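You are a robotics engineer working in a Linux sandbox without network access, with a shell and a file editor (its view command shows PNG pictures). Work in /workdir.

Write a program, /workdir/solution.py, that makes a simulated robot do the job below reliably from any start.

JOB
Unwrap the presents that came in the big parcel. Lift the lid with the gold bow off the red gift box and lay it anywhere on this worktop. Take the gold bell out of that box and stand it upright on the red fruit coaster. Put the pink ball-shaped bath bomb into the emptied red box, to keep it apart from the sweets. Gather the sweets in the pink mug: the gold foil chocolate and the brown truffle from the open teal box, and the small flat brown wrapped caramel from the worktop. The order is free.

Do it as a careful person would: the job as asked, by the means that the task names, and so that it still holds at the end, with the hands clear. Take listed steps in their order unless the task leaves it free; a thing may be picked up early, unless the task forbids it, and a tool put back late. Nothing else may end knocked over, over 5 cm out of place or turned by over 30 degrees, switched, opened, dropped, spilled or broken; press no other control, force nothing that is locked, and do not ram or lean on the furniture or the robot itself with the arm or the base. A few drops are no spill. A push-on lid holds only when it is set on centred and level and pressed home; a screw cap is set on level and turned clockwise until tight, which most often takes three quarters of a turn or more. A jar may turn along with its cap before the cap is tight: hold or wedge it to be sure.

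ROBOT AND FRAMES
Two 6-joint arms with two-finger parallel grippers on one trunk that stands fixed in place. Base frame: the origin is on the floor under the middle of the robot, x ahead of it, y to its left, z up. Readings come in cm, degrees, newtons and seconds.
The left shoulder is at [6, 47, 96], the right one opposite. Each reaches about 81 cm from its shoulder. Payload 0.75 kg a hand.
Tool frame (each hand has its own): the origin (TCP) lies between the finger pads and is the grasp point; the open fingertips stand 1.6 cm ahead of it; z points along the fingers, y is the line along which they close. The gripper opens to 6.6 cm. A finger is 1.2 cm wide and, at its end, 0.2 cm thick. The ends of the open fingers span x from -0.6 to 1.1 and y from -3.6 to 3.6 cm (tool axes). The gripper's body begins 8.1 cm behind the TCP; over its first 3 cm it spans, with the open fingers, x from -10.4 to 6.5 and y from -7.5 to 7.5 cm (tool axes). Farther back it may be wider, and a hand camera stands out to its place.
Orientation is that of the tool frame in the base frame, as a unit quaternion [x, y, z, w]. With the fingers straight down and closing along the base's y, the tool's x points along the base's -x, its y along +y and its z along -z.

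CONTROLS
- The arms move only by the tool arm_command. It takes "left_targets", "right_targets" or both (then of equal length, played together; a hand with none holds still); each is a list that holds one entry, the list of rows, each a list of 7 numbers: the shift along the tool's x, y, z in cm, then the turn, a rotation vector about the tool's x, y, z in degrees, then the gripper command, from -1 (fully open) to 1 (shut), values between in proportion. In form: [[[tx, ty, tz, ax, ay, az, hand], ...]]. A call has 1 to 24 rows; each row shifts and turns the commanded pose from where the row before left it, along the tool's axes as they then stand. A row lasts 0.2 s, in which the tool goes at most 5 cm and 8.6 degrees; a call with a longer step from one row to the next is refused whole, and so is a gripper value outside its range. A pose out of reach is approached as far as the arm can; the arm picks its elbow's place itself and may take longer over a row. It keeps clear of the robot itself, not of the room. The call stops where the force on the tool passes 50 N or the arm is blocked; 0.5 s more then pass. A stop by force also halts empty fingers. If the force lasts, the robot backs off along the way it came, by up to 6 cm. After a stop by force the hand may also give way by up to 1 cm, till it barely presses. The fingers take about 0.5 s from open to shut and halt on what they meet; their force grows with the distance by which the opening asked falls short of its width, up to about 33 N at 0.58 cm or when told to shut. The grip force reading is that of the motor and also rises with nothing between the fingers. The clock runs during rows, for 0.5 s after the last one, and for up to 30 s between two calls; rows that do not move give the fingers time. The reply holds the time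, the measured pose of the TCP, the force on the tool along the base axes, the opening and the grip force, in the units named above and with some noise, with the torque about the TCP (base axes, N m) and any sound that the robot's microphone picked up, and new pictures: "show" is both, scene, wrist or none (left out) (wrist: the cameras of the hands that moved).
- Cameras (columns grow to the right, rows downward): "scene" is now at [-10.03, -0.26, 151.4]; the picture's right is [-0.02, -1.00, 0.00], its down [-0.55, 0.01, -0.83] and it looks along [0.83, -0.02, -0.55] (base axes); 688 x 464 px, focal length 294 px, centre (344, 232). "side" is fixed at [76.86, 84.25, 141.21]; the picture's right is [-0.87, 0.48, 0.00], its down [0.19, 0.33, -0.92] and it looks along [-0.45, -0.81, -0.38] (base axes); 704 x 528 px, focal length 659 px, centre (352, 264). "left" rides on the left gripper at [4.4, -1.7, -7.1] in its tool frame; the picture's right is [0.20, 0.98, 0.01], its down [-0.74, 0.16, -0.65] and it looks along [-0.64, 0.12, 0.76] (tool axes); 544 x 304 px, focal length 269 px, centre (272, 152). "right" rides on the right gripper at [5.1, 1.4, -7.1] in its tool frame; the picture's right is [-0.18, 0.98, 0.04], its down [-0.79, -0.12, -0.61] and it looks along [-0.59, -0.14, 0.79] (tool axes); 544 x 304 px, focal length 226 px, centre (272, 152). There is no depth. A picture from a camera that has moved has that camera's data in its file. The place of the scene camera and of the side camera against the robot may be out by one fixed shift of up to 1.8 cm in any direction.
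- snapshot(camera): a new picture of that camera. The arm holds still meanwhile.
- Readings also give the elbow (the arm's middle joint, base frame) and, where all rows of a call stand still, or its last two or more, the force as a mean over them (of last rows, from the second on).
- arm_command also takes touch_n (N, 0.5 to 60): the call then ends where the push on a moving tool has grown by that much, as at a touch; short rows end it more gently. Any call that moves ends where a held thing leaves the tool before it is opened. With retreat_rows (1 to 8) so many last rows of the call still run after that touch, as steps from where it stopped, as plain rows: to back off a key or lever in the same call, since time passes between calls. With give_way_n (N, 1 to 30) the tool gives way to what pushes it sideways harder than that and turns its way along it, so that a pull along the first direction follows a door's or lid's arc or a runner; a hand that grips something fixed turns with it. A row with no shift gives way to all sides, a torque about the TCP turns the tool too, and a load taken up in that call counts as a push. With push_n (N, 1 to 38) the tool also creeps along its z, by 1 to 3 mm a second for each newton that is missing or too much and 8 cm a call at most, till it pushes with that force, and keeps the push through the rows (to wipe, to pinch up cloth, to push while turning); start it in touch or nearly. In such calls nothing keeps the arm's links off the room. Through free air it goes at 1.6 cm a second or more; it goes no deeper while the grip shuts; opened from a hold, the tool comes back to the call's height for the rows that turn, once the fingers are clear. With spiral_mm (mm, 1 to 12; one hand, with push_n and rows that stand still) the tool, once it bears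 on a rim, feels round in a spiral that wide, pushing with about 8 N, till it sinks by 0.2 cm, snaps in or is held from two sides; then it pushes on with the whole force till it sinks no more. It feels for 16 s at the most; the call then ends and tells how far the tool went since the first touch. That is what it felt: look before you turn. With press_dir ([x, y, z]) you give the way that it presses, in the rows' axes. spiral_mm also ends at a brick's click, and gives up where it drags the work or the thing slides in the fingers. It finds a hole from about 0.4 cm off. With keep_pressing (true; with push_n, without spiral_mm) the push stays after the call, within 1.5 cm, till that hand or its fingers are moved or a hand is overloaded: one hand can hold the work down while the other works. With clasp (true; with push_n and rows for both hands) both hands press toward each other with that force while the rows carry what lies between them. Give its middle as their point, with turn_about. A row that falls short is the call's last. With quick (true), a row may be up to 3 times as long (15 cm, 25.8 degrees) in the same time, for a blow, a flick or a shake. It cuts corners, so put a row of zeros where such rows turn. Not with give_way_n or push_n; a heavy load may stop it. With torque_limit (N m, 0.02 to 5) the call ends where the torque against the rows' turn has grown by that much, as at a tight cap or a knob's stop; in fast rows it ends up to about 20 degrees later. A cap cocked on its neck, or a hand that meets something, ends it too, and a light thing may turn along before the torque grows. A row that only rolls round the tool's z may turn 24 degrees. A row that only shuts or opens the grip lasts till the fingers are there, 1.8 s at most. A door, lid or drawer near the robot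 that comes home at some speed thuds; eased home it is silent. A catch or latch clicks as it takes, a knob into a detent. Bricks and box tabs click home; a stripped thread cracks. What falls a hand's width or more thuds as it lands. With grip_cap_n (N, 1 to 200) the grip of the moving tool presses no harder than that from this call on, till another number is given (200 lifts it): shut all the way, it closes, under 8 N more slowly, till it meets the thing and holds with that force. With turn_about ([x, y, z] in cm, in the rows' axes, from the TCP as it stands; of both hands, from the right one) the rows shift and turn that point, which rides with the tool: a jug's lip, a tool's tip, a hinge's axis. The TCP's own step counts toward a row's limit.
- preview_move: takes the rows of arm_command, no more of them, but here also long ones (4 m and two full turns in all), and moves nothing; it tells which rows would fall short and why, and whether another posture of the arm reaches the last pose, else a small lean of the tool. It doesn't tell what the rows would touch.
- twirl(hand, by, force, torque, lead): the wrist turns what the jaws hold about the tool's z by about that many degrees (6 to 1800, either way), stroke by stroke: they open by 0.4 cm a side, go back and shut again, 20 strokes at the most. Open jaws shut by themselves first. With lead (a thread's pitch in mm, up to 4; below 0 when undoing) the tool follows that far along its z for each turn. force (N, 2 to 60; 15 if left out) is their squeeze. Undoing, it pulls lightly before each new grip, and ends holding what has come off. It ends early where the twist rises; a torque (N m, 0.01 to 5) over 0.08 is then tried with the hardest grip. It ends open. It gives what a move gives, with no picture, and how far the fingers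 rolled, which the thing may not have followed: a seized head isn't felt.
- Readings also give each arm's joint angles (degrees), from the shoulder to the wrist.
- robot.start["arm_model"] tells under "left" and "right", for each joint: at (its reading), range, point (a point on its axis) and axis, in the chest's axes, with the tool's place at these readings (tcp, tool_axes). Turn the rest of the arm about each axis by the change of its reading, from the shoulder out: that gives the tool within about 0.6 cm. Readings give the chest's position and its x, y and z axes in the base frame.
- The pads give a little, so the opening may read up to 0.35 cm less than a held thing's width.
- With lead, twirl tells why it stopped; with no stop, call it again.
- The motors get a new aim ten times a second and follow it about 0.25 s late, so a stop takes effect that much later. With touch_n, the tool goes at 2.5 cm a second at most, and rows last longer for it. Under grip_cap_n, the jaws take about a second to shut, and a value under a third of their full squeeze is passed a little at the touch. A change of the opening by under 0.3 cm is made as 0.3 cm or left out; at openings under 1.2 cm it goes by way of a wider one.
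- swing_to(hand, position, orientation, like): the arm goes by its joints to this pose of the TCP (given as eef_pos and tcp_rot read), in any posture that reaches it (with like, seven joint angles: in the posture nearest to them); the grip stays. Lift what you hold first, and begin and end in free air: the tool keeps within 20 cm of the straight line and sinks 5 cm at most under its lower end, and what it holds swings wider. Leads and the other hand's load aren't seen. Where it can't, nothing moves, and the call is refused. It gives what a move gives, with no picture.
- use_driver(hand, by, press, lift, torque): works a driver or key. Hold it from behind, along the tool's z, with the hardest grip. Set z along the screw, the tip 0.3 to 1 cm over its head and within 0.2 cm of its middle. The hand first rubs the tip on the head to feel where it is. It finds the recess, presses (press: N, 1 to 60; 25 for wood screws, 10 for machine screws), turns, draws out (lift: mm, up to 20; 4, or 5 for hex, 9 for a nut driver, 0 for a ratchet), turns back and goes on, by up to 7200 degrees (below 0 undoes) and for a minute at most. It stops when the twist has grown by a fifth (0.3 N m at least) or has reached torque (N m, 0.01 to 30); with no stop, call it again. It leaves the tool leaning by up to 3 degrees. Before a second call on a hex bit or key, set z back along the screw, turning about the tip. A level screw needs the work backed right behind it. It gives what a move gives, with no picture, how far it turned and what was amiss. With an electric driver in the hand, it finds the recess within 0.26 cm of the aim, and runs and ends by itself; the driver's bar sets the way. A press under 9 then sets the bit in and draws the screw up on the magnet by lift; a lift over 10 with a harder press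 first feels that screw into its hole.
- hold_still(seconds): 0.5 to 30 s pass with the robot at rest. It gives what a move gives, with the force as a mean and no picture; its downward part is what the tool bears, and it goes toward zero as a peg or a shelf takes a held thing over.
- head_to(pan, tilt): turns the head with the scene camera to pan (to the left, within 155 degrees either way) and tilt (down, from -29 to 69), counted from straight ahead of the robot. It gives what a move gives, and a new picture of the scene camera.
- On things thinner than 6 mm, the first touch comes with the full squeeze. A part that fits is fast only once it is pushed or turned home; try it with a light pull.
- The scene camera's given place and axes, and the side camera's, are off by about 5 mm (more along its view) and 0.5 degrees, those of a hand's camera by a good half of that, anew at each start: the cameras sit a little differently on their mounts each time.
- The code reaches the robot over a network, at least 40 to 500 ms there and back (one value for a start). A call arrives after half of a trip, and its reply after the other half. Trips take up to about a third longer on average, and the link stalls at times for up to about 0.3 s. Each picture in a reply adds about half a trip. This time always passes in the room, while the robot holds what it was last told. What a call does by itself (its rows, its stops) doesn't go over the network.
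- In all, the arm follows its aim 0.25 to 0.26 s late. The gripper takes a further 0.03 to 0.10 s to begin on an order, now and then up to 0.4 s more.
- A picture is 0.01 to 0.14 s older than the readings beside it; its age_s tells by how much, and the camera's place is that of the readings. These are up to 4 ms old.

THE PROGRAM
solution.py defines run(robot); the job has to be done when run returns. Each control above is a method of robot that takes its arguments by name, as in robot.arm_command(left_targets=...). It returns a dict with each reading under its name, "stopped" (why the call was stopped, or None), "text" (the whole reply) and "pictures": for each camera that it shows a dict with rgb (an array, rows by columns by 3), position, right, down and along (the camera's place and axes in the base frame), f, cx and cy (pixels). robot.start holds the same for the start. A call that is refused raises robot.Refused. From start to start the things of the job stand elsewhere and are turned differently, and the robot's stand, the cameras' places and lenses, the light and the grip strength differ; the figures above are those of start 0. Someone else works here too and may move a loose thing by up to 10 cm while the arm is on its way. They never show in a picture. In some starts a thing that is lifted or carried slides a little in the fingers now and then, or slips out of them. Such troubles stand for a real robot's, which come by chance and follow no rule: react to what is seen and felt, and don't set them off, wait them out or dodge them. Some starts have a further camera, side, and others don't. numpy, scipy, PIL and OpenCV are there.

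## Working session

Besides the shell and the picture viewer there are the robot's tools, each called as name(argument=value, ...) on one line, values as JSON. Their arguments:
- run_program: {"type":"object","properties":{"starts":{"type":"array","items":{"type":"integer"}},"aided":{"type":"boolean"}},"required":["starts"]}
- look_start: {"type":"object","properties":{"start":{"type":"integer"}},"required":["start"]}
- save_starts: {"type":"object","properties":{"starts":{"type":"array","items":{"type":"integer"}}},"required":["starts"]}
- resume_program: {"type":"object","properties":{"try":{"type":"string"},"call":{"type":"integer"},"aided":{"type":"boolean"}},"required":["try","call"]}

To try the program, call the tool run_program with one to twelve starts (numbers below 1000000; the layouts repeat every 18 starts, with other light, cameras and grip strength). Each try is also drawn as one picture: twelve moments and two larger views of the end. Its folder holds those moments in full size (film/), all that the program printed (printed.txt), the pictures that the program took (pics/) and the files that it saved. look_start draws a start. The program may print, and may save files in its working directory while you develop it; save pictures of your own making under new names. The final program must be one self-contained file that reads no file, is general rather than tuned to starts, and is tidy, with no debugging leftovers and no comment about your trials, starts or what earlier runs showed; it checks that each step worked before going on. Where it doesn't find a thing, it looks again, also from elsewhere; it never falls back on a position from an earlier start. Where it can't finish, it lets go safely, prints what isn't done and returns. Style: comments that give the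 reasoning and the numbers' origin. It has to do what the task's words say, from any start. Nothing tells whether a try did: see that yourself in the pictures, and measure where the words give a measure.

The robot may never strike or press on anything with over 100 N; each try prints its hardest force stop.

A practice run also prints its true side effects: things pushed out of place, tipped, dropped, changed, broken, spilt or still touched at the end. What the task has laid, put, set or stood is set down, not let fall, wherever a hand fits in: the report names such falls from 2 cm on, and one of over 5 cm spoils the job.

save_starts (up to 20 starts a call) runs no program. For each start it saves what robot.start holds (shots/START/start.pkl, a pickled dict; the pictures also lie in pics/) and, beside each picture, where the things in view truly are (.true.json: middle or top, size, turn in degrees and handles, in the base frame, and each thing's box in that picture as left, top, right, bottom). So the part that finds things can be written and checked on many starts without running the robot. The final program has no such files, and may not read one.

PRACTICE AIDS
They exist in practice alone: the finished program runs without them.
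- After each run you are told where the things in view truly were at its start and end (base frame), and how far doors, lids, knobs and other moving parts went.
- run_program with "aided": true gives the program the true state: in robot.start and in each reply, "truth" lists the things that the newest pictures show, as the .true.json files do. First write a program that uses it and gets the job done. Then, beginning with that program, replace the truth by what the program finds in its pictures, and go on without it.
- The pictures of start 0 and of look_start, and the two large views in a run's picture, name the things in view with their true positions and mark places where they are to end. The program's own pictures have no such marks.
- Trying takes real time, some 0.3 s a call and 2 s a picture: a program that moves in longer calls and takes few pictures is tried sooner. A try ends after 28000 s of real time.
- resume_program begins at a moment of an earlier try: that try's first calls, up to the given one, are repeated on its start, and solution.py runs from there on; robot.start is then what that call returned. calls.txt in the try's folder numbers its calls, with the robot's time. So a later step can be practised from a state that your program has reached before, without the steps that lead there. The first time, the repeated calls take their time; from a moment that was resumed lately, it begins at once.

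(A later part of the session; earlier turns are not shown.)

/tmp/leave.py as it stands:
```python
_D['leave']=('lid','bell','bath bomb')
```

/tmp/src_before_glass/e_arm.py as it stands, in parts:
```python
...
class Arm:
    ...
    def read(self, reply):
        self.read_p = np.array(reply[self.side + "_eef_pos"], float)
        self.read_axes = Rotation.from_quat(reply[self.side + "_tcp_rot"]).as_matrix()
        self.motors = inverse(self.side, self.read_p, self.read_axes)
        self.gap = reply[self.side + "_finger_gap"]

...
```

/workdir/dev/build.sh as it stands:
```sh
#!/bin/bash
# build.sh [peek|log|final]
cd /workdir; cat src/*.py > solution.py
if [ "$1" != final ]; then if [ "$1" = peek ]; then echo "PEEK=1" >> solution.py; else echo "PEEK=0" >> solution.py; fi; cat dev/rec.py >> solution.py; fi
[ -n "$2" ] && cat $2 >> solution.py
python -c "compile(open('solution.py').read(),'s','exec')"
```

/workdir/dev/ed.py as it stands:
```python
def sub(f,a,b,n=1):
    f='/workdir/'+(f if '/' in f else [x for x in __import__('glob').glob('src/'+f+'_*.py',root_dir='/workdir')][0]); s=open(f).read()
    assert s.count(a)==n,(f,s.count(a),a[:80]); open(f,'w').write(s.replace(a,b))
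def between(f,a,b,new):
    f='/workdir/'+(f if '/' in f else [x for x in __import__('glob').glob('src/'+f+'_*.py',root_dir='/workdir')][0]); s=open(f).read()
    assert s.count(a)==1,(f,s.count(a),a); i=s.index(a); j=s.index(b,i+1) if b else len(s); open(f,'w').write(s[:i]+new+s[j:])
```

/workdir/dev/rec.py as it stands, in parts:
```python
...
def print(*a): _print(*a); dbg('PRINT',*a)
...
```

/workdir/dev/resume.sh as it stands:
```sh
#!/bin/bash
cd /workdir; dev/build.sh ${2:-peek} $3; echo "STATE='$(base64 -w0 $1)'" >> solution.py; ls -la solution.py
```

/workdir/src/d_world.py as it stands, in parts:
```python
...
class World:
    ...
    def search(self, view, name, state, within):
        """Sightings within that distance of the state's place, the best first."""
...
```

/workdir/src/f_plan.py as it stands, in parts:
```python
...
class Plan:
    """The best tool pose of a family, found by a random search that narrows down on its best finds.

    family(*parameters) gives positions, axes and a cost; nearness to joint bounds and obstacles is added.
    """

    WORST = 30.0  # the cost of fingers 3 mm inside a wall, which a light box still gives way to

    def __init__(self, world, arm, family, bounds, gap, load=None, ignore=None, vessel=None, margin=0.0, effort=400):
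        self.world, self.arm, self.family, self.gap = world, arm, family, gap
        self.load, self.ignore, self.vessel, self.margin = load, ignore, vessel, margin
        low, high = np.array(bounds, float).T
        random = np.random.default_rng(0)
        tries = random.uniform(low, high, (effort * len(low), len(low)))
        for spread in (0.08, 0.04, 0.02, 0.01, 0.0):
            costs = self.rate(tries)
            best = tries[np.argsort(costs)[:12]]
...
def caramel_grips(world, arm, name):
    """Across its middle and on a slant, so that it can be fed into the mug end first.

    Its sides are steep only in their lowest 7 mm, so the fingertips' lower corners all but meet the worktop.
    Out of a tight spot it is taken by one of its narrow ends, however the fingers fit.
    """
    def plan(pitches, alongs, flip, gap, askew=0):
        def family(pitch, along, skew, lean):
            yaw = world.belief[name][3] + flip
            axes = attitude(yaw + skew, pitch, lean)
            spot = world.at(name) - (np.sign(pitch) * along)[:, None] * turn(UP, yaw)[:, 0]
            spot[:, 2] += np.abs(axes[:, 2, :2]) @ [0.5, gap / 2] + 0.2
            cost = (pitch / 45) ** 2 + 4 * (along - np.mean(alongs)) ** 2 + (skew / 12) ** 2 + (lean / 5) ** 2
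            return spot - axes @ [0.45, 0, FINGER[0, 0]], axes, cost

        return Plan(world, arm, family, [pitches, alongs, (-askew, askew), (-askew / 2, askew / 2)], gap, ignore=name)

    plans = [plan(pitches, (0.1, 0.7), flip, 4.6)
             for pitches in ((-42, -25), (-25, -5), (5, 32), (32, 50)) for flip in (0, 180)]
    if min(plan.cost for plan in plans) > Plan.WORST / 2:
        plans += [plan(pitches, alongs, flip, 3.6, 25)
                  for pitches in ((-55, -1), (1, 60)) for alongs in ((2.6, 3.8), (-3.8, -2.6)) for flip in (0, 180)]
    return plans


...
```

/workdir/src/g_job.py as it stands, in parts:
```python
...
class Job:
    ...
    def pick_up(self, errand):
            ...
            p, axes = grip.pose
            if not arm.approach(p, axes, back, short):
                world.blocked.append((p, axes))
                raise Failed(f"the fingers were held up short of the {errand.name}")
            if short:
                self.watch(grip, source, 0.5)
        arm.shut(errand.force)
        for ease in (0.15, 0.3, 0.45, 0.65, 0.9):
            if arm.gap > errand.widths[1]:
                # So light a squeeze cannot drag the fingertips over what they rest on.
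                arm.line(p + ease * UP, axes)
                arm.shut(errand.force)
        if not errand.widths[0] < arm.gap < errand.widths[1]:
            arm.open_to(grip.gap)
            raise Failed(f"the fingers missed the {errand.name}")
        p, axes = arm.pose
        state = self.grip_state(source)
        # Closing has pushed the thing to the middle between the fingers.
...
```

View /tmp/m.png

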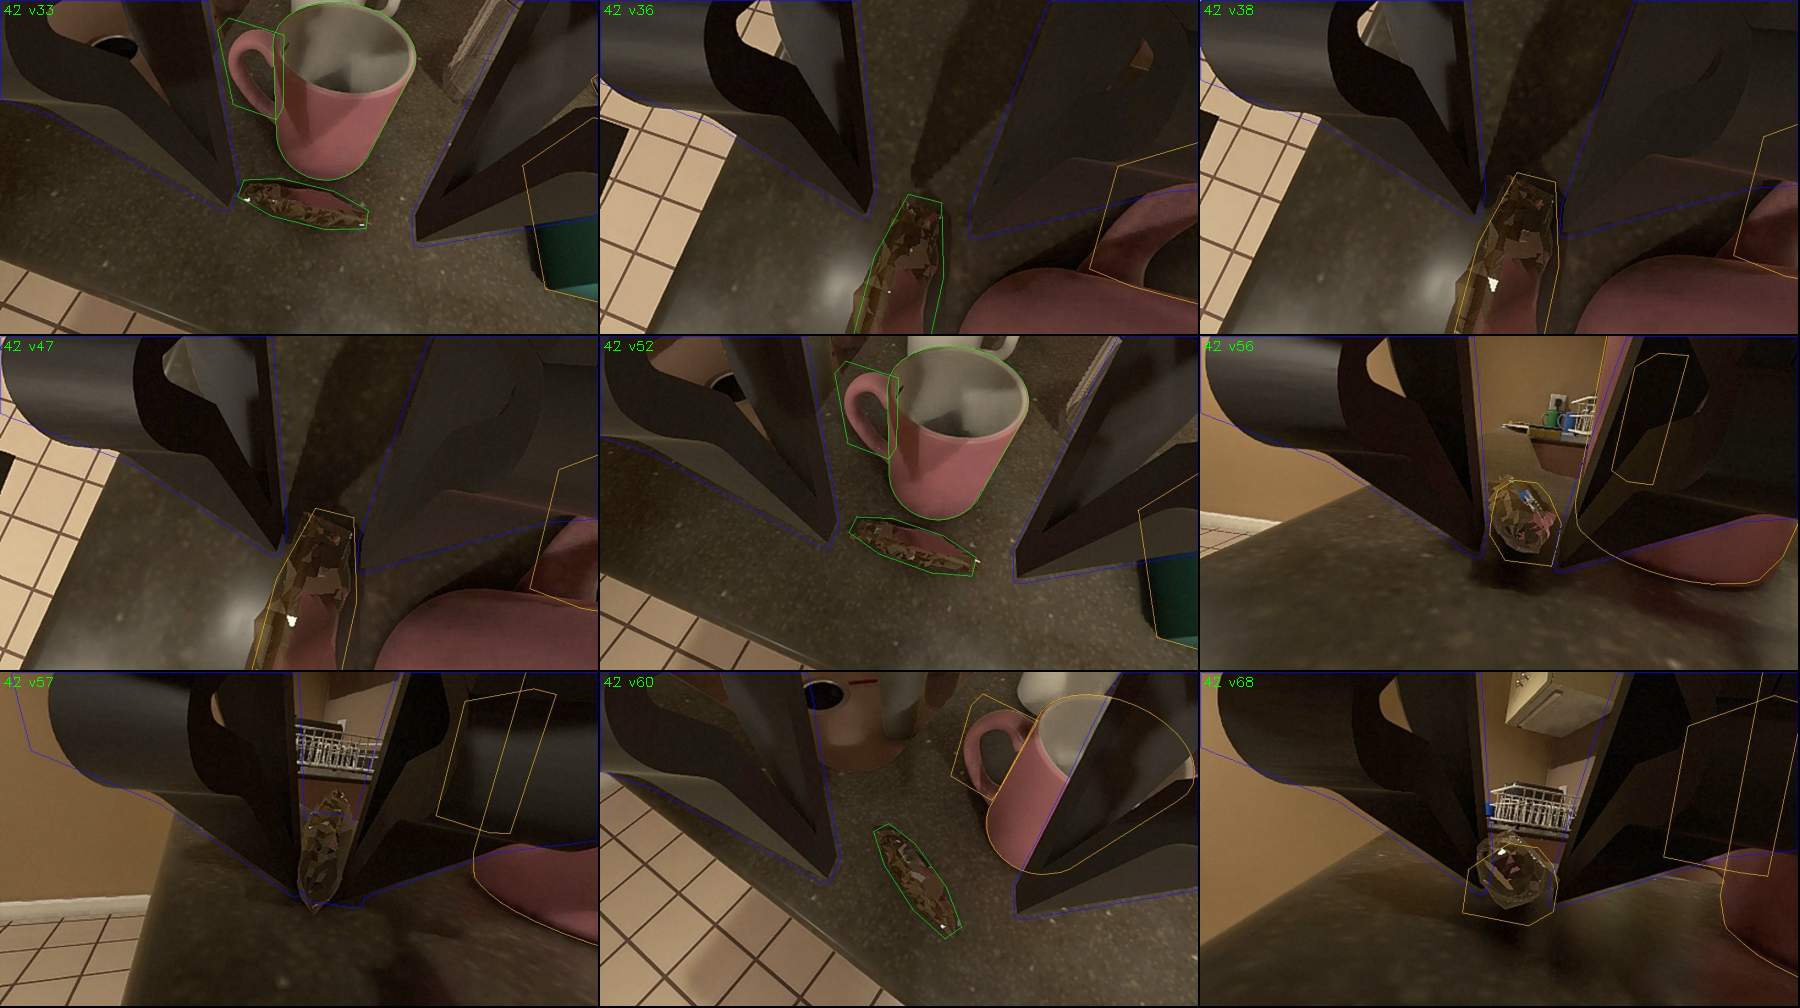

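```bash
cd /workdir && python - <<'E'
import glob,re,collections
R=collections.defaultdict(list)
for f in sorted(glob.glob('runs/0[34]*_start*/out.txt')):
    n=int(f[5:8])
    if n not in (31,39,45,46,48,49): continue
    cur=None; L=open(f).read().split('\n')
    for i,l in enumerate(L):
        if 'ERRAND' in l: cur=l.split('ERRAND')[1].strip()
        m=re.search(r'  shut ([\d.]+) ([-\d.]+)',l)
        if m and float(m[1])>.3: R[cur].append((float(m[1]),float(m[2])))
for k,v in R.items():
    if k in('caramel','truffle','foil chocolate'): print(k,' '.join(f'{a:.2f}/{b:.1f}' for a,b in sorted(v)))
E
cat src/e_arm.py
```

```text
truffle 2.70/5.6 2.90/6.3 2.92/5.3 2.92/6.0 2.92/6.1 2.92/6.2 2.92/6.4 2.92/6.6 2.92/6.7 2.92/6.8 2.92/6.8 2.93/5.8 2.93/6.1 2.93/6.2 2.93/6.2 2.93/6.3 2.93/6.5 2.94/4.1 2.94/4.3 2.94/4.3 2.94/4.4 2.94/4.5 2.94/4.6 2.94/4.7 2.94/4.7 2.94/4.9 2.94/5.1 2.94/5.1 2.94/5.2 2.94/5.3 2.94/5.4 2.94/5.5 2.94/5.8 2.94/6.0 2.94/6.4 2.94/6.6 2.94/6.6 2.94/6.6 2.94/6.7 2.94/6.8 2.94/6.8 2.94/7.1 2.94/7.2 2.95/3.1 2.95/3.6 2.95/4.0 2.95/4.1 2.95/4.4 2.95/4.6 2.95/5.0 2.96/3.1 2.96/3.2 2.96/3.6 2.96/4.4 2.96/4.9 4.03/3.0 4.06/3.8 4.40/3.3 4.74/2.3
foil chocolate 2.20/5.3 2.21/4.4 2.21/4.6 2.23/3.4 2.24/3.1 2.25/6.2 2.26/2.9 2.26/3.3 2.26/5.1 2.26/5.8 2.26/6.2 2.27/4.0 2.27/4.6 2.27/4.7 2.27/4.9 2.27/5.8 2.28/3.8 2.28/3.9 2.28/4.0 2.28/4.0 2.28/4.1 2.28/4.2 2.28/4.4 2.28/4.6 2.28/4.6 2.28/5.2 2.28/5.4 2.28/5.6 2.28/6.0 2.28/6.1 2.29/2.9 2.29/3.5 2.29/3.5 2.29/3.8 2.29/3.9 2.29/4.0 2.29/4.0 2.29/4.1 2.29/4.2 2.29/4.3 2.29/4.3 2.29/4.6 2.29/5.1 2.29/5.4 2.30/2.6 2.30/2.6 2.30/3.5 2.30/3.8 2.30/3.8 2.30/3.8 2.30/3.8 2.30/3.9 2.30/4.1 2.30/4.4 2.30/4.5 2.30/4.8 2.31/3.6
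caramel 2.14/5.9 2.27/6.0 2.42/7.1 2.46/7.7 2.50/4.6 2.52/5.7 2.54/4.9 2.55/3.8 2.55/4.2 2.55/7.5 2.56/4.0 2.57/5.8 2.57/7.4 2.58/7.4 2.59/5.2 2.59/5.9 2.60/4.3 2.60/5.1 2.60/8.1 2.61/4.8 2.62/7.5 2.64/8.1 2.65/7.4 2.66/4.7 2.68/5.0 2.69/8.2 2.70/5.2 2.70/8.2 2.71/7.0 2.72/4.9 2.73/5.5 2.74/4.5 2.74/6.2 2.76/5.1 2.77/7.7 2.78/5.5 2.78/7.4 2.79/3.2 2.80/7.5 2.81/5.6 2.81/6.6 2.82/4.8 2.83/4.7 2.84/5.6 2.88/6.6 2.89/5.6 2.90/5.9 2.90/7.2 2.91/3.9 2.91/7.0 2.92/4.6 2.92/4.9 2.92/5.8 2.92/6.2 2.92/6.9 2.92/7.3 2.92/8.1 2.93/4.3 2.93/4.9 2.93/6.4 2.94/4.1 2.94/5.2 2.96/4.7 3.02/5.4 3.04/6.3 3.07/3.4 3.35/3.7 3.37/3.6 3.67/4.0 3.80/3.9 4.46/3.8 4.46/4.6


# ------------------------------------------------------------------------------------------ arms

class Failed(Exception):
    """A step did not work; the text says why."""


class Hopeless(Failed):
    """As things stand, trying again would not help."""


class Load:
    """A thing in the fingers: its foot, axes and shape in the tool frame."""

    def __init__(self, name, state, worktop, p, tool):
        kind = KINDS[name]
        self.name, self.state = name, state
        self.foot = (placed(np.zeros(3), state, worktop) - p) @ tool
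        self.middle = (placed(kind.middle, state, worktop) - p) @ tool
        self.axes = tool.T @ turn(UP, state[3])
        self.parts = [(placed(part, state, worktop) - p) @ tool for part in kind.parts + kind.extras]
        points = np.vstack(self.parts)
        if len(points) < 30:
            points = np.unique(((points[:, None] + points) / 2).reshape(-1, 3).round(2), axis=0)
        # Farthest-point sampling keeps the extremes, which are what can collide.
        chosen = [length(points - self.middle).argmax()]
        for _ in range(39):
            chosen.append(length(points[:, None] - points[chosen]).min(1).argmax())
        self.points = points[chosen]


class Arm:
    """One arm, moved in true joint angles, that is, readings corrected by the calibration."""

    # Friction holds each joint this far behind its command (a little under the measured half band).
    FRICTION = np.array([0.12, 0.8, 0.4, 0.12, 0.15, 0.12])

    def __init__(self, robot, side, belief):
        self.robot, self.side, self.belief = robot, side, belief
        self.read(robot.start)
        self.adopt_reading()
        self.opening, self.load = FULL_GAP, None
        self.lens = (np.array(robot.start["pictures"][side]["position"]) - self.read_p) @ self.read_axes
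        self.gaze = np.array([0.5, 0, 1.0]) - self.lens  # from the lens to between the fingertips
        self.gaze /= length(self.gaze)

    def read(self, reply):
        self.read_p = np.array(reply[self.side + "_eef_pos"], float)
        self.read_axes = Rotation.from_quat(reply[self.side + "_tcp_rot"]).as_matrix()
        self.motors = inverse(self.side, self.read_p, self.read_axes)
        self.gap = reply[self.side + "_finger_gap"]

    def adopt_reading(self):
        """Rows are relative to the robot's last command, so that command is tracked here."""
        self.aim = self.read_p, self.read_axes
        self.wanted = self.motors.copy()
        self.trim, self.way = np.zeros(6), np.zeros(6)

    def error(self, q):
        return joint_error(self.side, q, self.belief[self.side])

    @property
    def joints(self):
        return self.motors + self.error(self.motors)

    @property
    def pose(self):
        return forward(self.side, self.joints)[:2]

    def slack(self, q):
        """Degrees left to the nearest joint bound; below 0 the posture is out of reach."""
        motors = q - self.belief[self.side][:6]
        out = UPPER_ARM * np.sin(np.radians(q[..., 1] + CRANK)) + FOREARM * np.sin(np.radians(q[..., 1] + q[..., 2]))
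        # The wrist also keeps 14 cm off the waist's axis, near which the waist would have to whirl.
        return np.minimum(np.minimum(motors - JOINT_LOW, JOINT_HIGH - motors).min(-1), 2 * (out - 14))

    def bounded(self, q):
        """The nearest postures that the joints can take; on the way they may pass their bounds a little."""
        offsets = self.belief[self.side][:6]
        return np.clip(q, JOINT_LOW - 2.5 + offsets, JOINT_HIGH + 2.5 + offsets)

    def send(self, rows, **options):
        grip = float(np.clip(1 - 2 * self.opening / FULL_GAP, -1, 1))
        rows = [[*map(float, row), grip] for row in rows]
        for first in range(0, len(rows), 24):
            try:
                reply = self.robot.arm_command(**{self.side + "_targets": [rows[first:first + 24]]}, **options)
            except self.robot.Refused as refusal:
                self.adopt_reading()
                raise Failed(str(refusal)) from refusal
            self.read(reply)
            if reply["stopped"] or "out of reach" in reply["text"]:
                self.adopt_reading()
                raise Failed(reply["stopped"] or "the arm fell short")

    def follow(self, path, pace=3.5, rest=1):
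        """Go through the postures of path, at most pace cm a row, easing in and out."""
        path = np.atleast_2d(path)
        path = np.vstack([self.motors, path - self.error(path - self.error(path))])
        path = np.clip(path, JOINT_LOW - 2.5, JOINT_HIGH + 2.5)
        # Rows needed for each leg; a degree at the three big joints moves the tool up to 1.2 cm.
        steps = np.diff(path, axis=0)
        p = forward(self.side, path)[0]
        need = np.max([length(np.diff(p, axis=0)) / pace, length(steps[:, :3]) / (2.2 * pace),
                       np.abs(steps[:, 3:]).max(1) / min(6.0, 3 * pace)], axis=0)
        marks = np.r_[0, np.cumsum(need + 1e-6)]
        count = int(np.ceil(marks[-1])) + (2 if marks[-1] > 1 else 0)
        speeds = np.minimum(1, np.minimum(np.arange(count) + 1, count - np.arange(count)) / 3)
        rows, before = [], self.motors
        for t in np.cumsum(speeds) / speeds.sum() * marks[-1]:
            q = np.array([np.interp(t, marks, column) for column in path.T])
            moved = np.abs(q - before) > 0.08
            self.way = np.where(moved, np.sign(q - before), self.way)
            before = np.where(moved, q, before)
            rows += self.rows_to(*forward(self.side, q + self.lead(q))[:2])
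        self.wanted = path[-1]
        self.send(rows + [np.zeros(6)] * rest)

    def lead(self, q):
        """How far beyond q the command has to lie. The shoulder's sag and friction grow with reach."""
        out = length((forward(self.side, q)[0] - SHOULDER[self.side])[:2]) - 30
        return self.trim + self.way * self.FRICTION + out * (0.012 * self.way[1] - 0.025) * np.eye(6)[1]

    def rows_to(self, p, axes):
        """Rows from the last command to this pose, within the 5 cm and 8.6 degrees of a row."""
        start, frame = self.aim
        spin = rotation_vector(frame.T @ axes)
        count = int(max(length(p - start) / 4.8, length(spin) / 8.3)) + 1
        self.aim = p, axes
        return [np.r_[(frame @ rotation(spin * i / count)).T @ (p - start), spin] / count for i in range(count)]

    def miss(self):
        """From where the tool is to where it was sent."""
        return forward(self.side, self.wanted)[0] - self.read_p

    def learn(self, share=0.8):
        """In free air, what a joint falls short by is sag, to be added to later commands."""
        self.trim = np.clip(self.trim + share * np.clip(self.wanted - self.motors, -1.5, 1.5), -3, 3)

    def posture(self, p, axes):
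        """Joint angles for a pose; beyond reach the fingers tilt away from the shoulder as far as needed."""
        out = p - SHOULDER[self.side]
        cosine = (out @ out + HAND ** 2 - WRIST_REACH ** 2) / (2 * HAND * length(out))
        excess = np.degrees(np.arccos(axes[:, 2] @ out / length(out)) - np.arccos(np.clip(cosine, -1, 1)))
        hinge = np.cross(axes[:, 2], out)
        return inverse(self.side, p, turn(hinge / length(hinge), max(excess, 0)) @ axes)

    def line(self, p, axes=None, pace=1.5):
        """Move the tool along a straight line."""
        start, frame = self.pose
        spin = np.zeros(3) if axes is None else rotation_vector(frame.T @ axes)
        shares = np.linspace(0, 1, int(length(p - start)) + 2)[1:]
        self.follow([self.posture(start + t * (p - start), frame @ rotation(t * spin)) for t in shares], pace)

    def approach(self, p, axes, back, short=0.0):
        """Come from the side of back to so far short of p, each leg mending the last one's miss.

        False if the tool is held up: it stays behind, and does not come on when asked once more.
        """
        for left in (9.5, 8.0, 6.0, 4.5, 3.2, 2.0, 1.1, 0.4, 0.0):
            if left == short or short < left < (self.pose[0] - p) @ back - 0.5:
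                self.line(p + left * back, axes)
                behind = -self.miss() @ back
                if behind > 0.7:
                    self.learn(0.7 / behind)
                    self.line(p + left * back, axes)
                    if -self.miss() @ back > behind - 0.2:
                        self.learn(-0.7 / behind)
                        return False
                self.learn()
        return True

    def touch_down(self, p, axes, beyond):
        """Sink toward p and up to so far beyond. At a touch the soft arm stays behind its command."""
        least = np.inf
        for height in np.arange(self.pose[0][2] - p[2] - 0.3, -beyond, -0.3):
            self.line(p + height * UP, axes)
            least = min(least, -self.miss()[2])
            if -self.miss()[2] > max(least, -0.1) + 0.45:
                return True
        return False

    def open_to(self, gap):
        self.opening = min(gap, FULL_GAP)
        for _ in range(3):
            self.send([np.zeros(6)] * 2)
            if abs(self.gap - self.opening) < 0.35:
                return

    def shut(self, force):
        """Close with that force until the fingers have come to rest."""
        self.opening = 0.0
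        for _ in range(6):
            before = self.gap
            self.send([np.zeros(6)] * 2, grip_cap_n=force)
            if abs(self.gap - before) < 0.05:
                return
```

```bash
cd /workdir && PYTHONPATH=dev python - <<'E'
from ed import *
sub('f','''    WORST = 30.0  # the cost of fingers 3 mm inside a wall, which a light box still gives way to
''','''    WORST = 30.0  # the cost of fingers 3 mm inside a wall, which a light box still gives way to
    taper = 0.0  # of a grip: how much narrower than at its middle the thing is there
''')
sub('f','''    def plan(pitches, alongs, flip, gap, askew=0):
        def family''','''    def plan(pitches, alongs, flip, taper=0.0, askew=0.0):
        gap = 4.6 - taper

        def family''')
sub('f','''        return Plan(world, arm, family, [pitches, alongs, (-askew, askew), (-askew / 2, askew / 2)], gap, ignore=name)

    plans = [plan(pitches, (0.1, 0.7), flip, 4.6)
''','''        grip = Plan(world, arm, family, [pitches, alongs, (-askew, askew), (-askew / 2, askew / 2)], gap, ignore=name)
        grip.taper = taper
        return grip

    plans = [plan(pitches, (0.1, 0.7), flip)
''')
sub('f','''    if min(plan.cost for plan in plans) > Plan.WORST / 2:
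        plans += [plan(pitches, alongs, flip, 3.6, 25)''','''    if min(grip.cost for grip in plans) > Plan.WORST / 2:
        plans += [plan(pitches, alongs, flip, taper=1.0, askew=25)''')
sub('g','''            if arm.gap > errand.widths[1]:
                # So light''','''            if arm.gap > errand.widths[1] - grip.taper:
                # So light''')
E
dev/resume.sh runs/048_start41/state_384_cara.pkl peek /tmp/leave.py
```

```text
-rw-r--r-- 1 agent agent 1175325 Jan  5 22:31 solution.py
```

resume_program(try="048_start41", call=384, aided=true)

```text
start 41: the program ran to its end; ended at 960 s after 104 calls; force stops 0; side effects: present red lid was dropped, not set down; box lid was let fall 7 cm into its place; picture: runs/050_start41/film.png
truly, at the start (base frame, cm): box lid middle [44.2, -21.7, 101.3], turned -96.0 degrees; fruit coaster middle [66.7, -5.6, 91.8], turned -17.0 degrees; wrapped caramel middle [52.1, 19.0, 92.6], turned -180.0 degrees; mug middle [53.5, 6.3, 96.4], turned 176.0 degrees; foil chocolate middle [44.4, -1.0, 92.9], turned -79.0 degrees; chocolate truffle middle [45.4, -4.9, 93.2], turned -79.0 degrees; bath bomb middle [36.8, -66.2, 94.4], turned -100.0 degrees; gift box middle [44.2, -21.7, 96.5], turned -96.0 degrees; front packing tape middle [52.5, -42.7, 100.2], turned -97.0 degrees; gift box middle [44.9, -2.9, 94.8], turned -79.0 degrees; top packing tape middle [67.5, -44.5, 108.6], turned -97.0 degrees; marker pen middle [60.7, -23.7, 92.5], turned -107.0 degrees
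truly, at the end (base frame, cm): box lid middle [37.0, -39.6, 93.8], turned -99.0 degrees; bell ornament middle [65.6, -6.4, 96.2], turned 20.0 degrees; fruit coaster middle [66.7, -5.6, 91.8], turned -17.0 degrees; wrapped caramel middle [55.0, 6.0, 95.9], turned 36.0 degrees; mug middle [53.5, 6.2, 96.4], turned 176.0 degrees; foil chocolate middle [53.2, 5.0, 93.4], turned -114.0 degrees; chocolate truffle middle [56.1, 5.6, 93.5], turned 9.0 degrees; bath bomb middle [43.8, -22.9, 94.8], turned -63.0 degrees; gift box middle [44.2, -21.7, 96.5], turned -96.0 degrees; front packing tape middle [52.5, -42.7, 100.2], turned -97.0 degrees; lid middle [28.1, -79.5, 114.8], turned 121.0 degrees; juice carton middle [28.1, -79.5, 103.3], turned 121.0 degrees; top packing tape middle [67.5, -44.5, 108.6], turned -97.0 degrees; brown parcel end middle [67.8, -41.8, 100.2], turned -97.0 degrees
truly, parts that move: top kitchen chest drawer slides from 0 (shut) to 585 (open) mm: 0 at the start, 0 to 0 on the way, 0 at the end; second kitchen chest drawer slides from 0 (shut) to 585 (open) mm: 0 at the start, 0 to 0 on the way, 0 at the end
```

```bash
cd /workdir && grep -v view runs/050_start41/out.txt | cut -c1-200; dev/resume.sh runs/048_start37/state_441_cara.pkl peek /tmp/leave.py
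```

```text
384 ERRAND caramel
390 PLAN caramel_grips left [-30.    3.2  -5.6   3.8] cost 2.56 p [50.  11.4 93.4] q [-44  27  81  20  47 132] mug:0.9
397   approach True (1,-2,3)(3,-1,0) off [-2.47  0.63  3.87]
400   approach True (-1,0,0)(-1,0,0) off [-0.91  0.25  1.74]
404   approach True (-1,0,0)(0,0,0)(-2,2,-1) off [ 0.17 -0.15  0.14]
406   shut 2.88 6.30
409   shut 2.84 4.60
412   shut 2.84 4.50
415   shut 2.81 4.30
418   shut 2.81 4.20
421   shut 2.84 4.60
423 PLAN onto_worktop left [45.  19.3  2.2] cost 0.07 p [40.6 19.6 94. ] q [-46   6 111  27  41 119] 
423   route True room 3.11 -0.38 h 4 4 4
427   approach True (0,-1,1)(0,1,0) off [ 0.02 -0.05  1.13]
435   touch_down True (0,0,0)(0,0,0)(0,0,-1)(1,0,-1)(0,-1,-1)(0,-1,-2)(-1,0,-4)(-1,0,-7) off [ 0.13  0.02 -0.61]
437   let go 2.81 4.72
445 PLAN caramel_grips left [-25.    0.4   0.    0. ] cost 0.42 p [43.  19.3 93.3] q [-44  13 101  23  50 122] 
452   approach True (0,0,1)(0,0,1) off [-1.87 -0.04  3.97]
455   approach True (1,0,0)(0,0,-1) off [-0.81 -0.05  1.94]
459   approach True (0,-1,-1)(-1,0,0)(1,0,0) off [-0.05  0.    0.03]
461   shut 3.71 4.20
464   shut 2.95 4.40
466 PLAN into_mug left [-38.9  40.5   3.9   0.7  -0.2   9.1] cost 9.48 p [ 55.8   5.4 102.4] q [-41  35  55   6  50  -3] mug:0.9
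466   route True room 4.30 3.33 h 4 4 5 8 11 12 14
477   approach True (0,-1,1)(0,-1,1)(0,0,-1)(1,1,0)(-1,0,1)(-1,-1,0)(0,0,0) off [-0.01  0.03  0.02]
480   let go 2.95 3.35
488 END clock 959.80 cpu 10.26 [-0.21 -0.3   0.12 -0.88 -0.97  1.73  0.02 -0.09  0.13 -0.19  0.42 -0.23 -0.33 -0.07  0.18 -0.07] [ 0.09  0.25 -0.52 -2.28  1.99 -4.39 -0.18  0.09  0.01 -0.09 -0.12 -0.0
-rw-r--r-- 1 agent agent 1246909 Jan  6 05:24 solution.py
```

resume_program(try="048_start37", call=441, aided=true)

```text
start 37: the program ran to its end; ended at 1165 s after 199 calls; force stops 0; side effects: none; picture: runs/051_start37/film.png
truly, at the start (base frame, cm): box lid middle [43.7, -0.3, 101.1], turned -103.0 degrees; fruit coaster middle [64.0, 25.5, 91.7], turned 22.0 degrees; wrapped caramel middle [36.2, 27.3, 92.4], turned 84.0 degrees; mug middle [39.0, 38.2, 96.2], turned -173.0 degrees; foil chocolate middle [39.4, 19.5, 92.8], turned -100.0 degrees; chocolate truffle middle [39.0, 15.5, 93.0], turned -100.0 degrees; bath bomb middle [44.2, -31.6, 94.4], turned 177.0 degrees; gift box middle [43.7, -0.4, 96.3], turned -103.0 degrees; tumbler middle [44.1, -60.0, 96.4], turned 135.0 degrees; gift box middle [39.2, 17.5, 94.6], turned -100.0 degrees; wooden star middle [49.6, -71.1, 92.3], turned -83.0 degrees; front packing tape middle [58.5, -19.0, 100.0], turned -83.0 degrees
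truly, at the end (base frame, cm): box lid middle [40.8, -14.1, 93.6], turned -94.0 degrees; bell ornament middle [63.7, 25.8, 96.0], turned -65.0 degrees; fruit coaster middle [64.0, 25.5, 91.7], turned 22.0 degrees; wrapped caramel middle [40.7, 38.8, 95.4], turned -27.0 degrees; mug middle [39.0, 38.2, 96.2], turned -173.0 degrees; foil chocolate middle [42.4, 37.2, 93.1], turned 49.0 degrees; chocolate truffle middle [39.2, 39.3, 93.3], turned -125.0 degrees; bath bomb middle [42.9, -1.0, 94.9], turned 21.0 degrees; gift box middle [43.8, 0.0, 96.3], turned -102.0 degrees; tumbler middle [44.0, -60.0, 96.4], turned 135.0 degrees; mug middle [55.8, 44.8, 96.4], turned -103.0 degrees; gift box middle [40.6, 17.5, 94.6], turned -97.0 degrees; wooden star middle [49.6, -71.1, 92.3], turned -83.0 degrees; front packing tape middle [58.5, -19.0, 100.0], turned -83.0 degrees
truly, parts that move: top kitchen chest drawer slides from 0 (shut) to 585 (open) mm: 0 at the start, 0 to 0 on the way, 0 at the end; second kitchen chest drawer slides from 0 (shut) to 585 (open) mm: 0 at the start, 0 to 0 on the way, 0 at the end
caramel: stopped in row 8 (left hand): the held thing left the tool; the commanded pose is now the measured one
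```

```bash
cd /workdir && grep -v "approach" runs/051_start37/out.txt | cut -c1-190
```

```text
441 ERRAND caramel
442 view31 s all: RED 0 LID0 TEAL0 MUG0 BELL0 CARA0 
446 view32 l mug: teal- MUG0 COAS0 BELL1 cara- mug[ 0.04 -0.13 -0.12]
448 view33 l cara: RED 0 TEAL0 MUG0 CARA0 cara[ 0.56 -0.28  0.3 ]
448 PLAN caramel_grips left [48.3  3.6 21.8  3.3] cost 11.72 p [32.6 22.6 93.4] q [-30 -11 143 -79  24 105] top:1.3 teal box:0.3
450 view34 l cara: RED 0 TEAL0 BELL0 CARA0 cara[ 0.55 -0.25  0.3 ]
455 view35 l cara: RED 0 TEAL0 BELL0 CARA0 cara[ 0.54 -0.25  0.31]
458 view36 l cara: TEAL0 BELL0 CARA0 cara[ 0.55 -0.24  0.29]
463   shut 2.55 3.80
464 view37 shut
466   shut 2.48 5.60
467 view38 shut
469   shut 2.48 5.50
470 view39 shut
472   shut 2.44 5.20
473 view40 shut
475   shut 2.44 4.80
476 view41 shut
478   shut 2.44 4.30
479 view42 shut
480 STOPPED stopped in row 8 (left hand): the held thing left the tool; the commanded pose is now the measured one
480 PRINT caramel: stopped in row 8 (left hand): the held thing left the tool; the commanded pose is now the measured one
482   shut 0.00 0.00
483 view43 shut
484 view44 letgo
485   let go 0.00 2.00
487 view45 s all: RED 0 LID0 TEAL999,0 BELL0 CARA2 
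490 view46 l mug: TEAL0 MUG0 COAS0 BELL0 CARA0 mug[ 0.06 -0.11 -0.12]
492 view47 l cara: TEAL0 MUG0 cara- 
494 view48 l cara: RED 0 TEAL0 COAS0 BATH1 BELL0 CARA-,0 cara[ 9.98 -9.62  2.12]
497 view49 l cara: TEAL0 BATH0 CARA-,0 cara[14.89 -0.54  2.11]
500 view50 l cara: RED 0 TEAL0 COAS0 BELL0 
503 view51 l cara: RED 0 TEAL0 MUG0 COAS0 BELL1 
505 view52 l cara/teal: TEAL0 MUG0 teal[ 0.04 -0.05 -0.07]
507 view53 l cara/teal: TEAL0 MUG0 teal[ 0.04 -0.05 -0.07]
510 view54 l cara/teal: red - TEAL1 COAS1 BATH0 BELL0 teal[ 0.06 -0.04 -0.07]
512 view55 l cara/teal: TEAL0 MUG0 COAS0 BELL0 teal[ 0.06 -0.03 -0.08]
514 view56 l cara/teal: TEAL0 MUG0 teal[ 0.06 -0.03 -0.08]
542 cand caramel [ 32.61  19.43   0.   -90.  ] [ 48.41 -13.8    0.   -93.53]
544 view57 l cara: TEAL0 MUG0 
546 view58 l cara: TEAL0 MUG0 CARA0 cara[0.66 0.41 2.11]
546 PLAN caramel_grips left [37.   3.4  6.5  1.4] cost 3.46 p [33.  23.4 93.4] q [-26  -7 132 -47  40  86] teal box:0.7 mug:1.7
549 view59 l cara: RED 0 LID0 TEAL0 CARA0 cara[0.68 0.55 2.11]
554 view60 l cara: RED 0 TEAL0 CARA0 cara[0.62 0.6  2.11]
557 view61 l cara: RED 0 TEAL0 CARA0 cara[0.61 0.64 2.1 ]
562   shut 2.66 3.60
563 view62 shut
565   shut 2.26 3.60
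566 view63 shut
568   shut 2.26 3.60
569 view64 shut
571   shut 2.26 3.90
572 view65 shut
574   shut 2.26 4.10
575 view66 shut
577   shut 2.26 3.50
578 view67 shut
579 PLAN onto_worktop left [ 31.   48.5 -86. ] cost 0.73 p [30.3 52.3 94.2] q [ 38  -7 130 -34  78 132] 
579   route True room 9.60 0.42 h 4 9 10 11 13 12 12 13 10 5
592   touch_down True (0,0,1)(0,1,0)(0,1,0)(1,0,0)(0,0,0)(1,0,0)(0,1,-1)(0,1,-3)(0,1,-6) off [ 0.03 -0.06 -1.  ]
593 view68 letgo
594   let go 2.22 4.18
596 view69 s all: RED 0 LID0 TEAL0 MUG0 BELL0 CARA1 
600 view70 l mug: TEAL0 MUG0 COAS0 BELL0 cara- mug[ 0.08 -0.11 -0.13]
602 view71 l cara: MUG0 CARA1 cara[0.57 0.41 2.1 ]
602 PLAN caramel_grips left [32.   0.4  0.   0. ] cost 0.70 p [30.7 48.6 93.3] q [ 25  -5 127 -27  78 133] 
605 view72 l cara: RED 0 MUG0 CARA0 cara[0.54 0.48 2.09]
610 view73 l cara: RED 0 CARA0 cara[0.59 0.6  2.08]
613 view74 l cara: CARA0 cara[0.56 0.54 2.08]
618   shut 2.44 5.20
619 view75 shut
620 PLAN into_mug left [-117.2  -21.3    0.2    0.4    0.6    7.9] cost 7.29 p [ 41.2  38.6 100.3] q [-25   0 103  22  76  87] mug:0.6
620   route True room 8.69 2.67 h 4 5 7 10 12 13
623 view76 s mug: RED 0 LID0 TEAL0 MUG0 BELL0 mug[ 0.07 -0.11 -0.14]
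631 view77 s mug: RED 0 LID0 TEAL0 MUG0 BELL0 mug[ 0.06 -0.1  -0.14]
632 view78 letgo
633   let go 2.44 2.85
637 view79 l mug: TEAL0 MUG0 COAS0 BELL0 mug[ 0.09 -0.09 -0.14]
639 view80 SWEETS [33.06  4.07 13.32]
640 END clock 1164.70 cpu 38.64 [-1.2   0.2  -0.32  2.09 -0.96 -0.81  0.1   0.29  0.23 -0.36  0.36  0.   -0.07  0.15  0.55 -0.03] [-0.65  0.63 -0.09  0.33  1.47 -0.42 -0.43 -0.05 -0.09 -0.  
```

```bash
cd /workdir && dev/build.sh final && awk 'length>120' solution.py | wc -l && mkdir -p bak/052 && cp src/*.py bak/052/ && (python -m pyflakes solution.py 2>&1 | head) ; cat src/a_kin.py src/b_shapes.py
```

```text
0
python3.13: No module named pyflakes
"""Unwrap the presents: lid off, bell onto the coaster, bath bomb into the box, sweets into the mug.

The arms' readings are out by up to 2 cm and 6 degrees, far more than the room that the fingers have
in the boxes and the mug. So one Kalman filter (Belief) holds both the places of the things and the
errors of the arms and cameras, and every picture refines both by fitting outlines. Grips and paths
are chosen from many candidates by reach and clearance. Each thing is looked at again just before it
is gripped, and after it is set down.

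Units are cm, degrees and newtons, in the base frame unless said otherwise.
"""
import contextlib
import itertools

import cv2
import numpy as np
from scipy import ndimage
from scipy.spatial.transform import Rotation

X, Y, UP = np.eye(3)

# ------------------------------------------------------------------------------------ kinematics

# Measured off robot.start["arm_model"]; the upper arm is cranked against its joint's zero.
SHOULDER = {"left": np.array([6.0, 47.0, 96.0]), "right": np.array([6.0, -47.0, 96.0])}
UPPER_ARM, FOREARM, HAND, CRANK = 30.585, 30.0, 20.0, 11.23
# Joints here: waist, shoulder, elbow, forearm roll, wrist pitch, hand roll. The bounds lie inside
# the robot's own, keep the elbow bent (the robot stops at 98 % stretch) and the wrist off its pole.
JOINT_LOW = np.array([-115.0, -70.0, 42.0, -95.0, 18.0, -150.0])
JOINT_HIGH = np.array([115.0, 62.0, 160.0, 95.0, 122.0, 150.0])
WRIST_REACH = 58.4  # from the shoulder, with the elbow at its bound
FINGERS_DOWN = np.diag([-1.0, 1.0, -1.0])
FULL_GAP, TIP = 6.6, 1.6


def turn(axis, degrees):
    """Rotation matrices about one axis, for one angle or an array of them."""
    a = np.radians(np.asarray(degrees, float))[..., None, None]
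    k = np.cross(np.eye(3), axis)
    return np.eye(3) + np.sin(a) * k + (1 - np.cos(a)) * (k @ k)


def rotation(vector):
    return cv2.Rodrigues(np.radians(np.asarray(vector, float)))[0]


def rotation_vector(matrix):
    return Rotation.from_matrix(matrix).as_rotvec(degrees=True)


def length(v):
    return np.linalg.norm(v, axis=-1)


def bearing(v):
    return np.degrees(np.arctan2(v[..., 1], v[..., 0]))


def attitude(yaw, pitch=0.0, lean=0.0):
    """Fingers down, pitched forward about their closing line, leant sideways, then yawed."""
    return turn(UP, yaw) @ turn(X, lean) @ turn(Y, -np.asarray(pitch, float)) @ FINGERS_DOWN


def grid(*axes):
    """All combinations of the values, as one flat array for each axis."""
    return [a.ravel() for a in np.meshgrid(*axes, indexing="ij")]


def forward(side, q):
    """Tool position, tool axes and elbow position for joint angles q (any leading shape)."""
    waist = turn(UP, q[..., 0])
    elbow = SHOULDER[side] + UPPER_ARM * (waist @ turn(Y, q[..., 1] + CRANK))[..., 2]
    fore = waist @ turn(Y, q[..., 1] + q[..., 2])
    tool = fore @ turn(UP, q[..., 3]) @ turn(Y, q[..., 4]) @ turn(UP, q[..., 5])
    return elbow + FOREARM * fore[..., 2] + HAND * tool[..., 2], tool, elbow


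def inverse(side, p, tool):
    """Joint angles, elbow up. Out of reach the arm comes out straight, and so out of bounds."""
    w = p - HAND * tool[..., 2] - SHOULDER[side]
    d = np.clip(length(w), 5.0, UPPER_ARM + FOREARM - 1e-6)
    bend = np.degrees(np.arccos((d * d - UPPER_ARM ** 2 - FOREARM ** 2) / (2 * UPPER_ARM * FOREARM)))
    upper = np.degrees(np.arctan2(length(w[..., :2]), w[..., 2])
                       - np.arccos((d * d + UPPER_ARM ** 2 - FOREARM ** 2) / (2 * UPPER_ARM * d)))
    m = np.swapaxes(turn(UP, bearing(w)) @ turn(Y, upper + bend), -1, -2) @ tool
    return np.stack([bearing(w), upper - CRANK, bend + CRANK, bearing(m[..., 2]),
                     np.degrees(np.arccos(np.clip(m[..., 2, 2], -1, 1))),
                     np.degrees(np.arctan2(m[..., 2, 1], -m[..., 2, 0]))], -1)


def joint_error(side, q, calibration):
    """True minus read joint angles: fixed offsets, and sag in proportion to each joint's load."""
    p, tool, elbow = forward(side, q)
    wrist = p - HAND * tool[..., 2]
    fore = (wrist - elbow) / FOREARM
    across = turn(UP, q[..., 0])[..., 1]
    pitch_axis = np.cross(fore, tool[..., 2])
    pitch_axis = pitch_axis / np.maximum(length(pitch_axis), 1e-6)[..., None]
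    weight_at = wrist + 7.0 * tool[..., 2]
    # Each load is the lever of the hand's weight about that joint, as a share of its longest lever.
    joints = ((across, SHOULDER[side], 60.0), (across, elbow, 35.0),
              (fore, wrist, 7.0), (pitch_axis, wrist, 7.0))
    error = np.zeros(np.shape(q)) + calibration[:6]
    for i, (axis, pivot, longest) in enumerate(joints):
        error[..., i + 1] += calibration[6 + i] * np.sum(axis * np.cross(UP, weight_at - pivot), -1) / longest
    return error


# ---------------------------------------------------------------------------------------- shapes

def block(xs, ys, zs):
    return np.array(list(itertools.product(xs, ys, zs)), float)


def square(side, low, high):
    return block((-side / 2, side / 2), (-side / 2, side / 2), (low, high))


def lathe(profile, count=28):
    """Corner points of a round body, from (radius, height) pairs."""
    a = np.linspace(0, 2 * np.pi, count, endpoint=False)
    return np.vstack([np.c_[r * np.cos(a), r * np.sin(a), np.full(count, z)] for r, z in profile])


def ball(width, height):
    a = np.linspace(0.1, np.pi - 0.1, 13)
    return lathe(zip(width / 2 * np.sin(a), height / 2 * (1 - np.cos(a))))


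class Kind:
    """How a thing looks: convex parts about its foot, and the colour class that fills them."""

    def __init__(self, parts, colour, period=0, size_spread=0.005, hollow=None, marks=(), extras=(), wall=0.0):
        self.parts, self.colour, self.size_spread = parts, colour, size_spread
        self.period = period  # the turn after which it looks the same; 0 for a round thing
        self.hollow = hollow  # an opening that shows another colour
        self.marks = marks  # (part, colour, least share): what tells it from things of like colour
        self.extras = list(extras)  # parts to keep clear of that are left out of the outline
        self.wall = wall  # a vessel's wall thickness
        self.ragged = colour == "mottled"  # its outline is known only roughly
        points = np.vstack(parts)
        self.low, self.high = points.min(0), points.max(0)
        self.middle = (self.low + self.high) / 2
        self.small = self.high[1] < 3.5  # it fits into the boxes


# The goods' sizes, as measured. Each thing's own scale is estimated as well, within size_spread.
BOX_SIDE, BOX_HEIGHT, TEAL_SIDE, TEAL_HEIGHT, BOX_FLOOR = 13.05, 9.75, 10.0, 6.25, 0.4
LID_SIDE, LID_HEIGHT, LID_SEAT, BOW_SKEW = 13.8, 2.4, 7.6, 6.5
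MUG_RADIUS, MUG_HEIGHT, MUG_FLOOR = 3.92, 9.6, 1.0
COASTER_HEIGHT = 0.4
LID = square(LID_SIDE, 0, LID_HEIGHT)
BOW = block((-4.2, 4.2), (-0.9, 0.9), (LID_HEIGHT, LID_HEIGHT + 1.8))
KNOT = square(5, LID_HEIGHT, LID_HEIGHT + 0.6)
MUG_HANDLE = block((MUG_RADIUS, 7.7), (-0.7, 0.7), (2.0, 8.5))
BELL_SKIRT = lathe([(3.1, 0), (3.1, 0.2), (2.15, 1.6)])
BELL_DOME = lathe([(2.15, 1.6), (1.65, 3.9), (0.8, 4.85)])
BELL_STEM = lathe([(0.36, 4.8), (0.36, 6.0), (0.46, 6.7)], 12)
BELL_KNOB = lathe([(0.46, 6.7), (0.6, 7.35), (0.24, 8.3)], 12)
KINDS = {
    "gift": Kind([square(BOX_SIDE, 0, BOX_HEIGHT), LID + LID_SEAT * UP], "red with gold", 90,
                 marks=[(KNOT + LID_SEAT * UP, "gold", 0.25)], extras=[BOW + LID_SEAT * UP]),
    "red box": Kind([square(BOX_SIDE, 0, BOX_HEIGHT)], "red", 90, wall=0.3),
    "lid": Kind([LID], "red with gold", 90, marks=[(KNOT, "gold", 0.25)], extras=[BOW]),
    "teal box": Kind([square(TEAL_SIDE, 0, TEAL_HEIGHT)], "teal", 90, wall=0.3),
    "mug": Kind([lathe([(3.1, 0), (3.6, 0.35), (3.85, 1.2), (MUG_RADIUS, MUG_HEIGHT)])], "pink",
                hollow=lathe([(MUG_RADIUS + 0.05, MUG_HEIGHT)]), extras=[MUG_HANDLE], wall=0.45),
    "coaster": Kind([np.vstack([lathe([(1.3, 0), (1.3, COASTER_HEIGHT)], 12) + corner
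                                for corner in square(6.7, 0, 0)[::2]])], "colourful", 90,
                    marks=[(square(8.8, 0, 0.4), "red", 0.3), (square(5.8, 0, 0.4), "green or blue", 0.08)]),
    "bath bomb": Kind([ball(6.1, 5.8)], "pale", size_spread=0.05, marks=[(ball(5, 5.5), "rosy", 0.3)]),
    "bell": Kind([BELL_SKIRT, BELL_DOME, BELL_STEM, BELL_KNOB], "brass or wood"),
    "truffle": Kind([ball(3.1, 2.2)], "cocoa", size_spread=0.02, marks=[(ball(2.5, 2.2), "dull", 0.6)]),
    "foil chocolate": Kind([ball(2.35, 1.8)], "foil", size_spread=0.02),
    "caramel": Kind([np.vstack([block((-4.7, 4.7), (-0.7, 0.7), (0.7,)),
                                block((-2.0, 2.0), (-1.35, 1.35), (0.3, 1.1)),
                                block((-1.7, 1.7), (-0.6, 0.6), (0, 1.8))])], "mottled", 180,
                    marks=[(block((-4, 4), (-1, 1), (0.9,)), *mark) for mark in (("dull", 0.8), ("brownish", 0.3))]),
}
# Inside a box, glossy things mirror its colour (of the bell only the knob stands out), and its floor glares.
BOXED_KINDS = {"bell": Kind([BELL_KNOB], "wood on red"),
               "truffle": Kind(KINDS["truffle"].parts, "cocoa on teal"),
               "bath bomb": Kind(KINDS["bath bomb"].parts, "pale on red")}


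def placed(points, state, worktop):
    """A thing's points in the base frame; state: x, y, foot over worktop, yaw, width and height scale."""
    a = np.radians(state[3])
    c, s = np.cos(a) * state[4], np.sin(a) * state[4]
    return points @ np.array([[c, s, 0], [-s, c, 0], [0, 0, state[5]]]) + [state[0], state[1], state[2] + worktop]


# Sections of a finger in the tool frame, measured in pictures: z, x from and to, and how far its
# inner and outer faces lie outside half the gap.
FINGER = np.array([[1.45, -0.04, 0.97, 0.0, 0.1], [-2.0, -1.18, 1.6, 0.28, 1.67], [-3.4, -1.9, 1.85, 0.45, 2.4],
                   [-5.3, -2.7, 2.9, 0.7, 2.8], [-6.4, -2.0, 2.2, 0.85, 2.85], [-8.1, -2.0, 2.0, 0.9, 2.85]])
# The rest of the hand: the fingers' rail, the motor, and the large bracket on the side of -x.
HAND_BLOCKS = [block((-2.1, 2.1), (-7.6, 7.6), (-10.6, -8.1)), block((-3.8, 3.0), (-3.0, 3.0), (-22.0, -10.6)),
               block((-12.0, -3.8), (-2.4, 2.4), (-15.5, -9.8))]


def finger_slice(i, gap, sign):
    return np.vstack([block((x0, x1), sign * (gap / 2 + np.array([y0, y1])), (z,))
                      for z, x0, x1, y0, y1 in FINGER[i:i + 2]])


def hand_parts(gap):
    return [finger_slice(i, gap, sign) for sign in (-1, 1) for i in range(len(FINGER) - 1)] + HAND_BLOCKS


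def hand_spheres(gap, lens):
    """Points along the hand's edges, each with the radius that has to stay free around it."""
    spheres = [[*(lens + [0.3, 0, -0.5]), 1.9]]
    for z in np.linspace(FINGER[0, 0], -7.5, 12):
        x0, x1, _, y = (np.interp(z, FINGER[::-1, 0], column[::-1]) for column in FINGER.T[1:])
        spheres += [[x, sign * (gap / 2 + y), z, 0] for x in (x0, x1) for sign in (-1, 1)]
    for part in HAND_BLOCKS:
        xs, ys, zs = (np.linspace(a, b, int((b - a) / step) + 2)
                      for a, b, step in zip(part.min(0), part.max(0), (3, 2.5, 7)))
        spheres += [[*point, 0.3] for point in block(xs, ys, zs) if point[2] == zs[-1] or abs(point[1]) == ys[-1]]
    return np.array(spheres)
```

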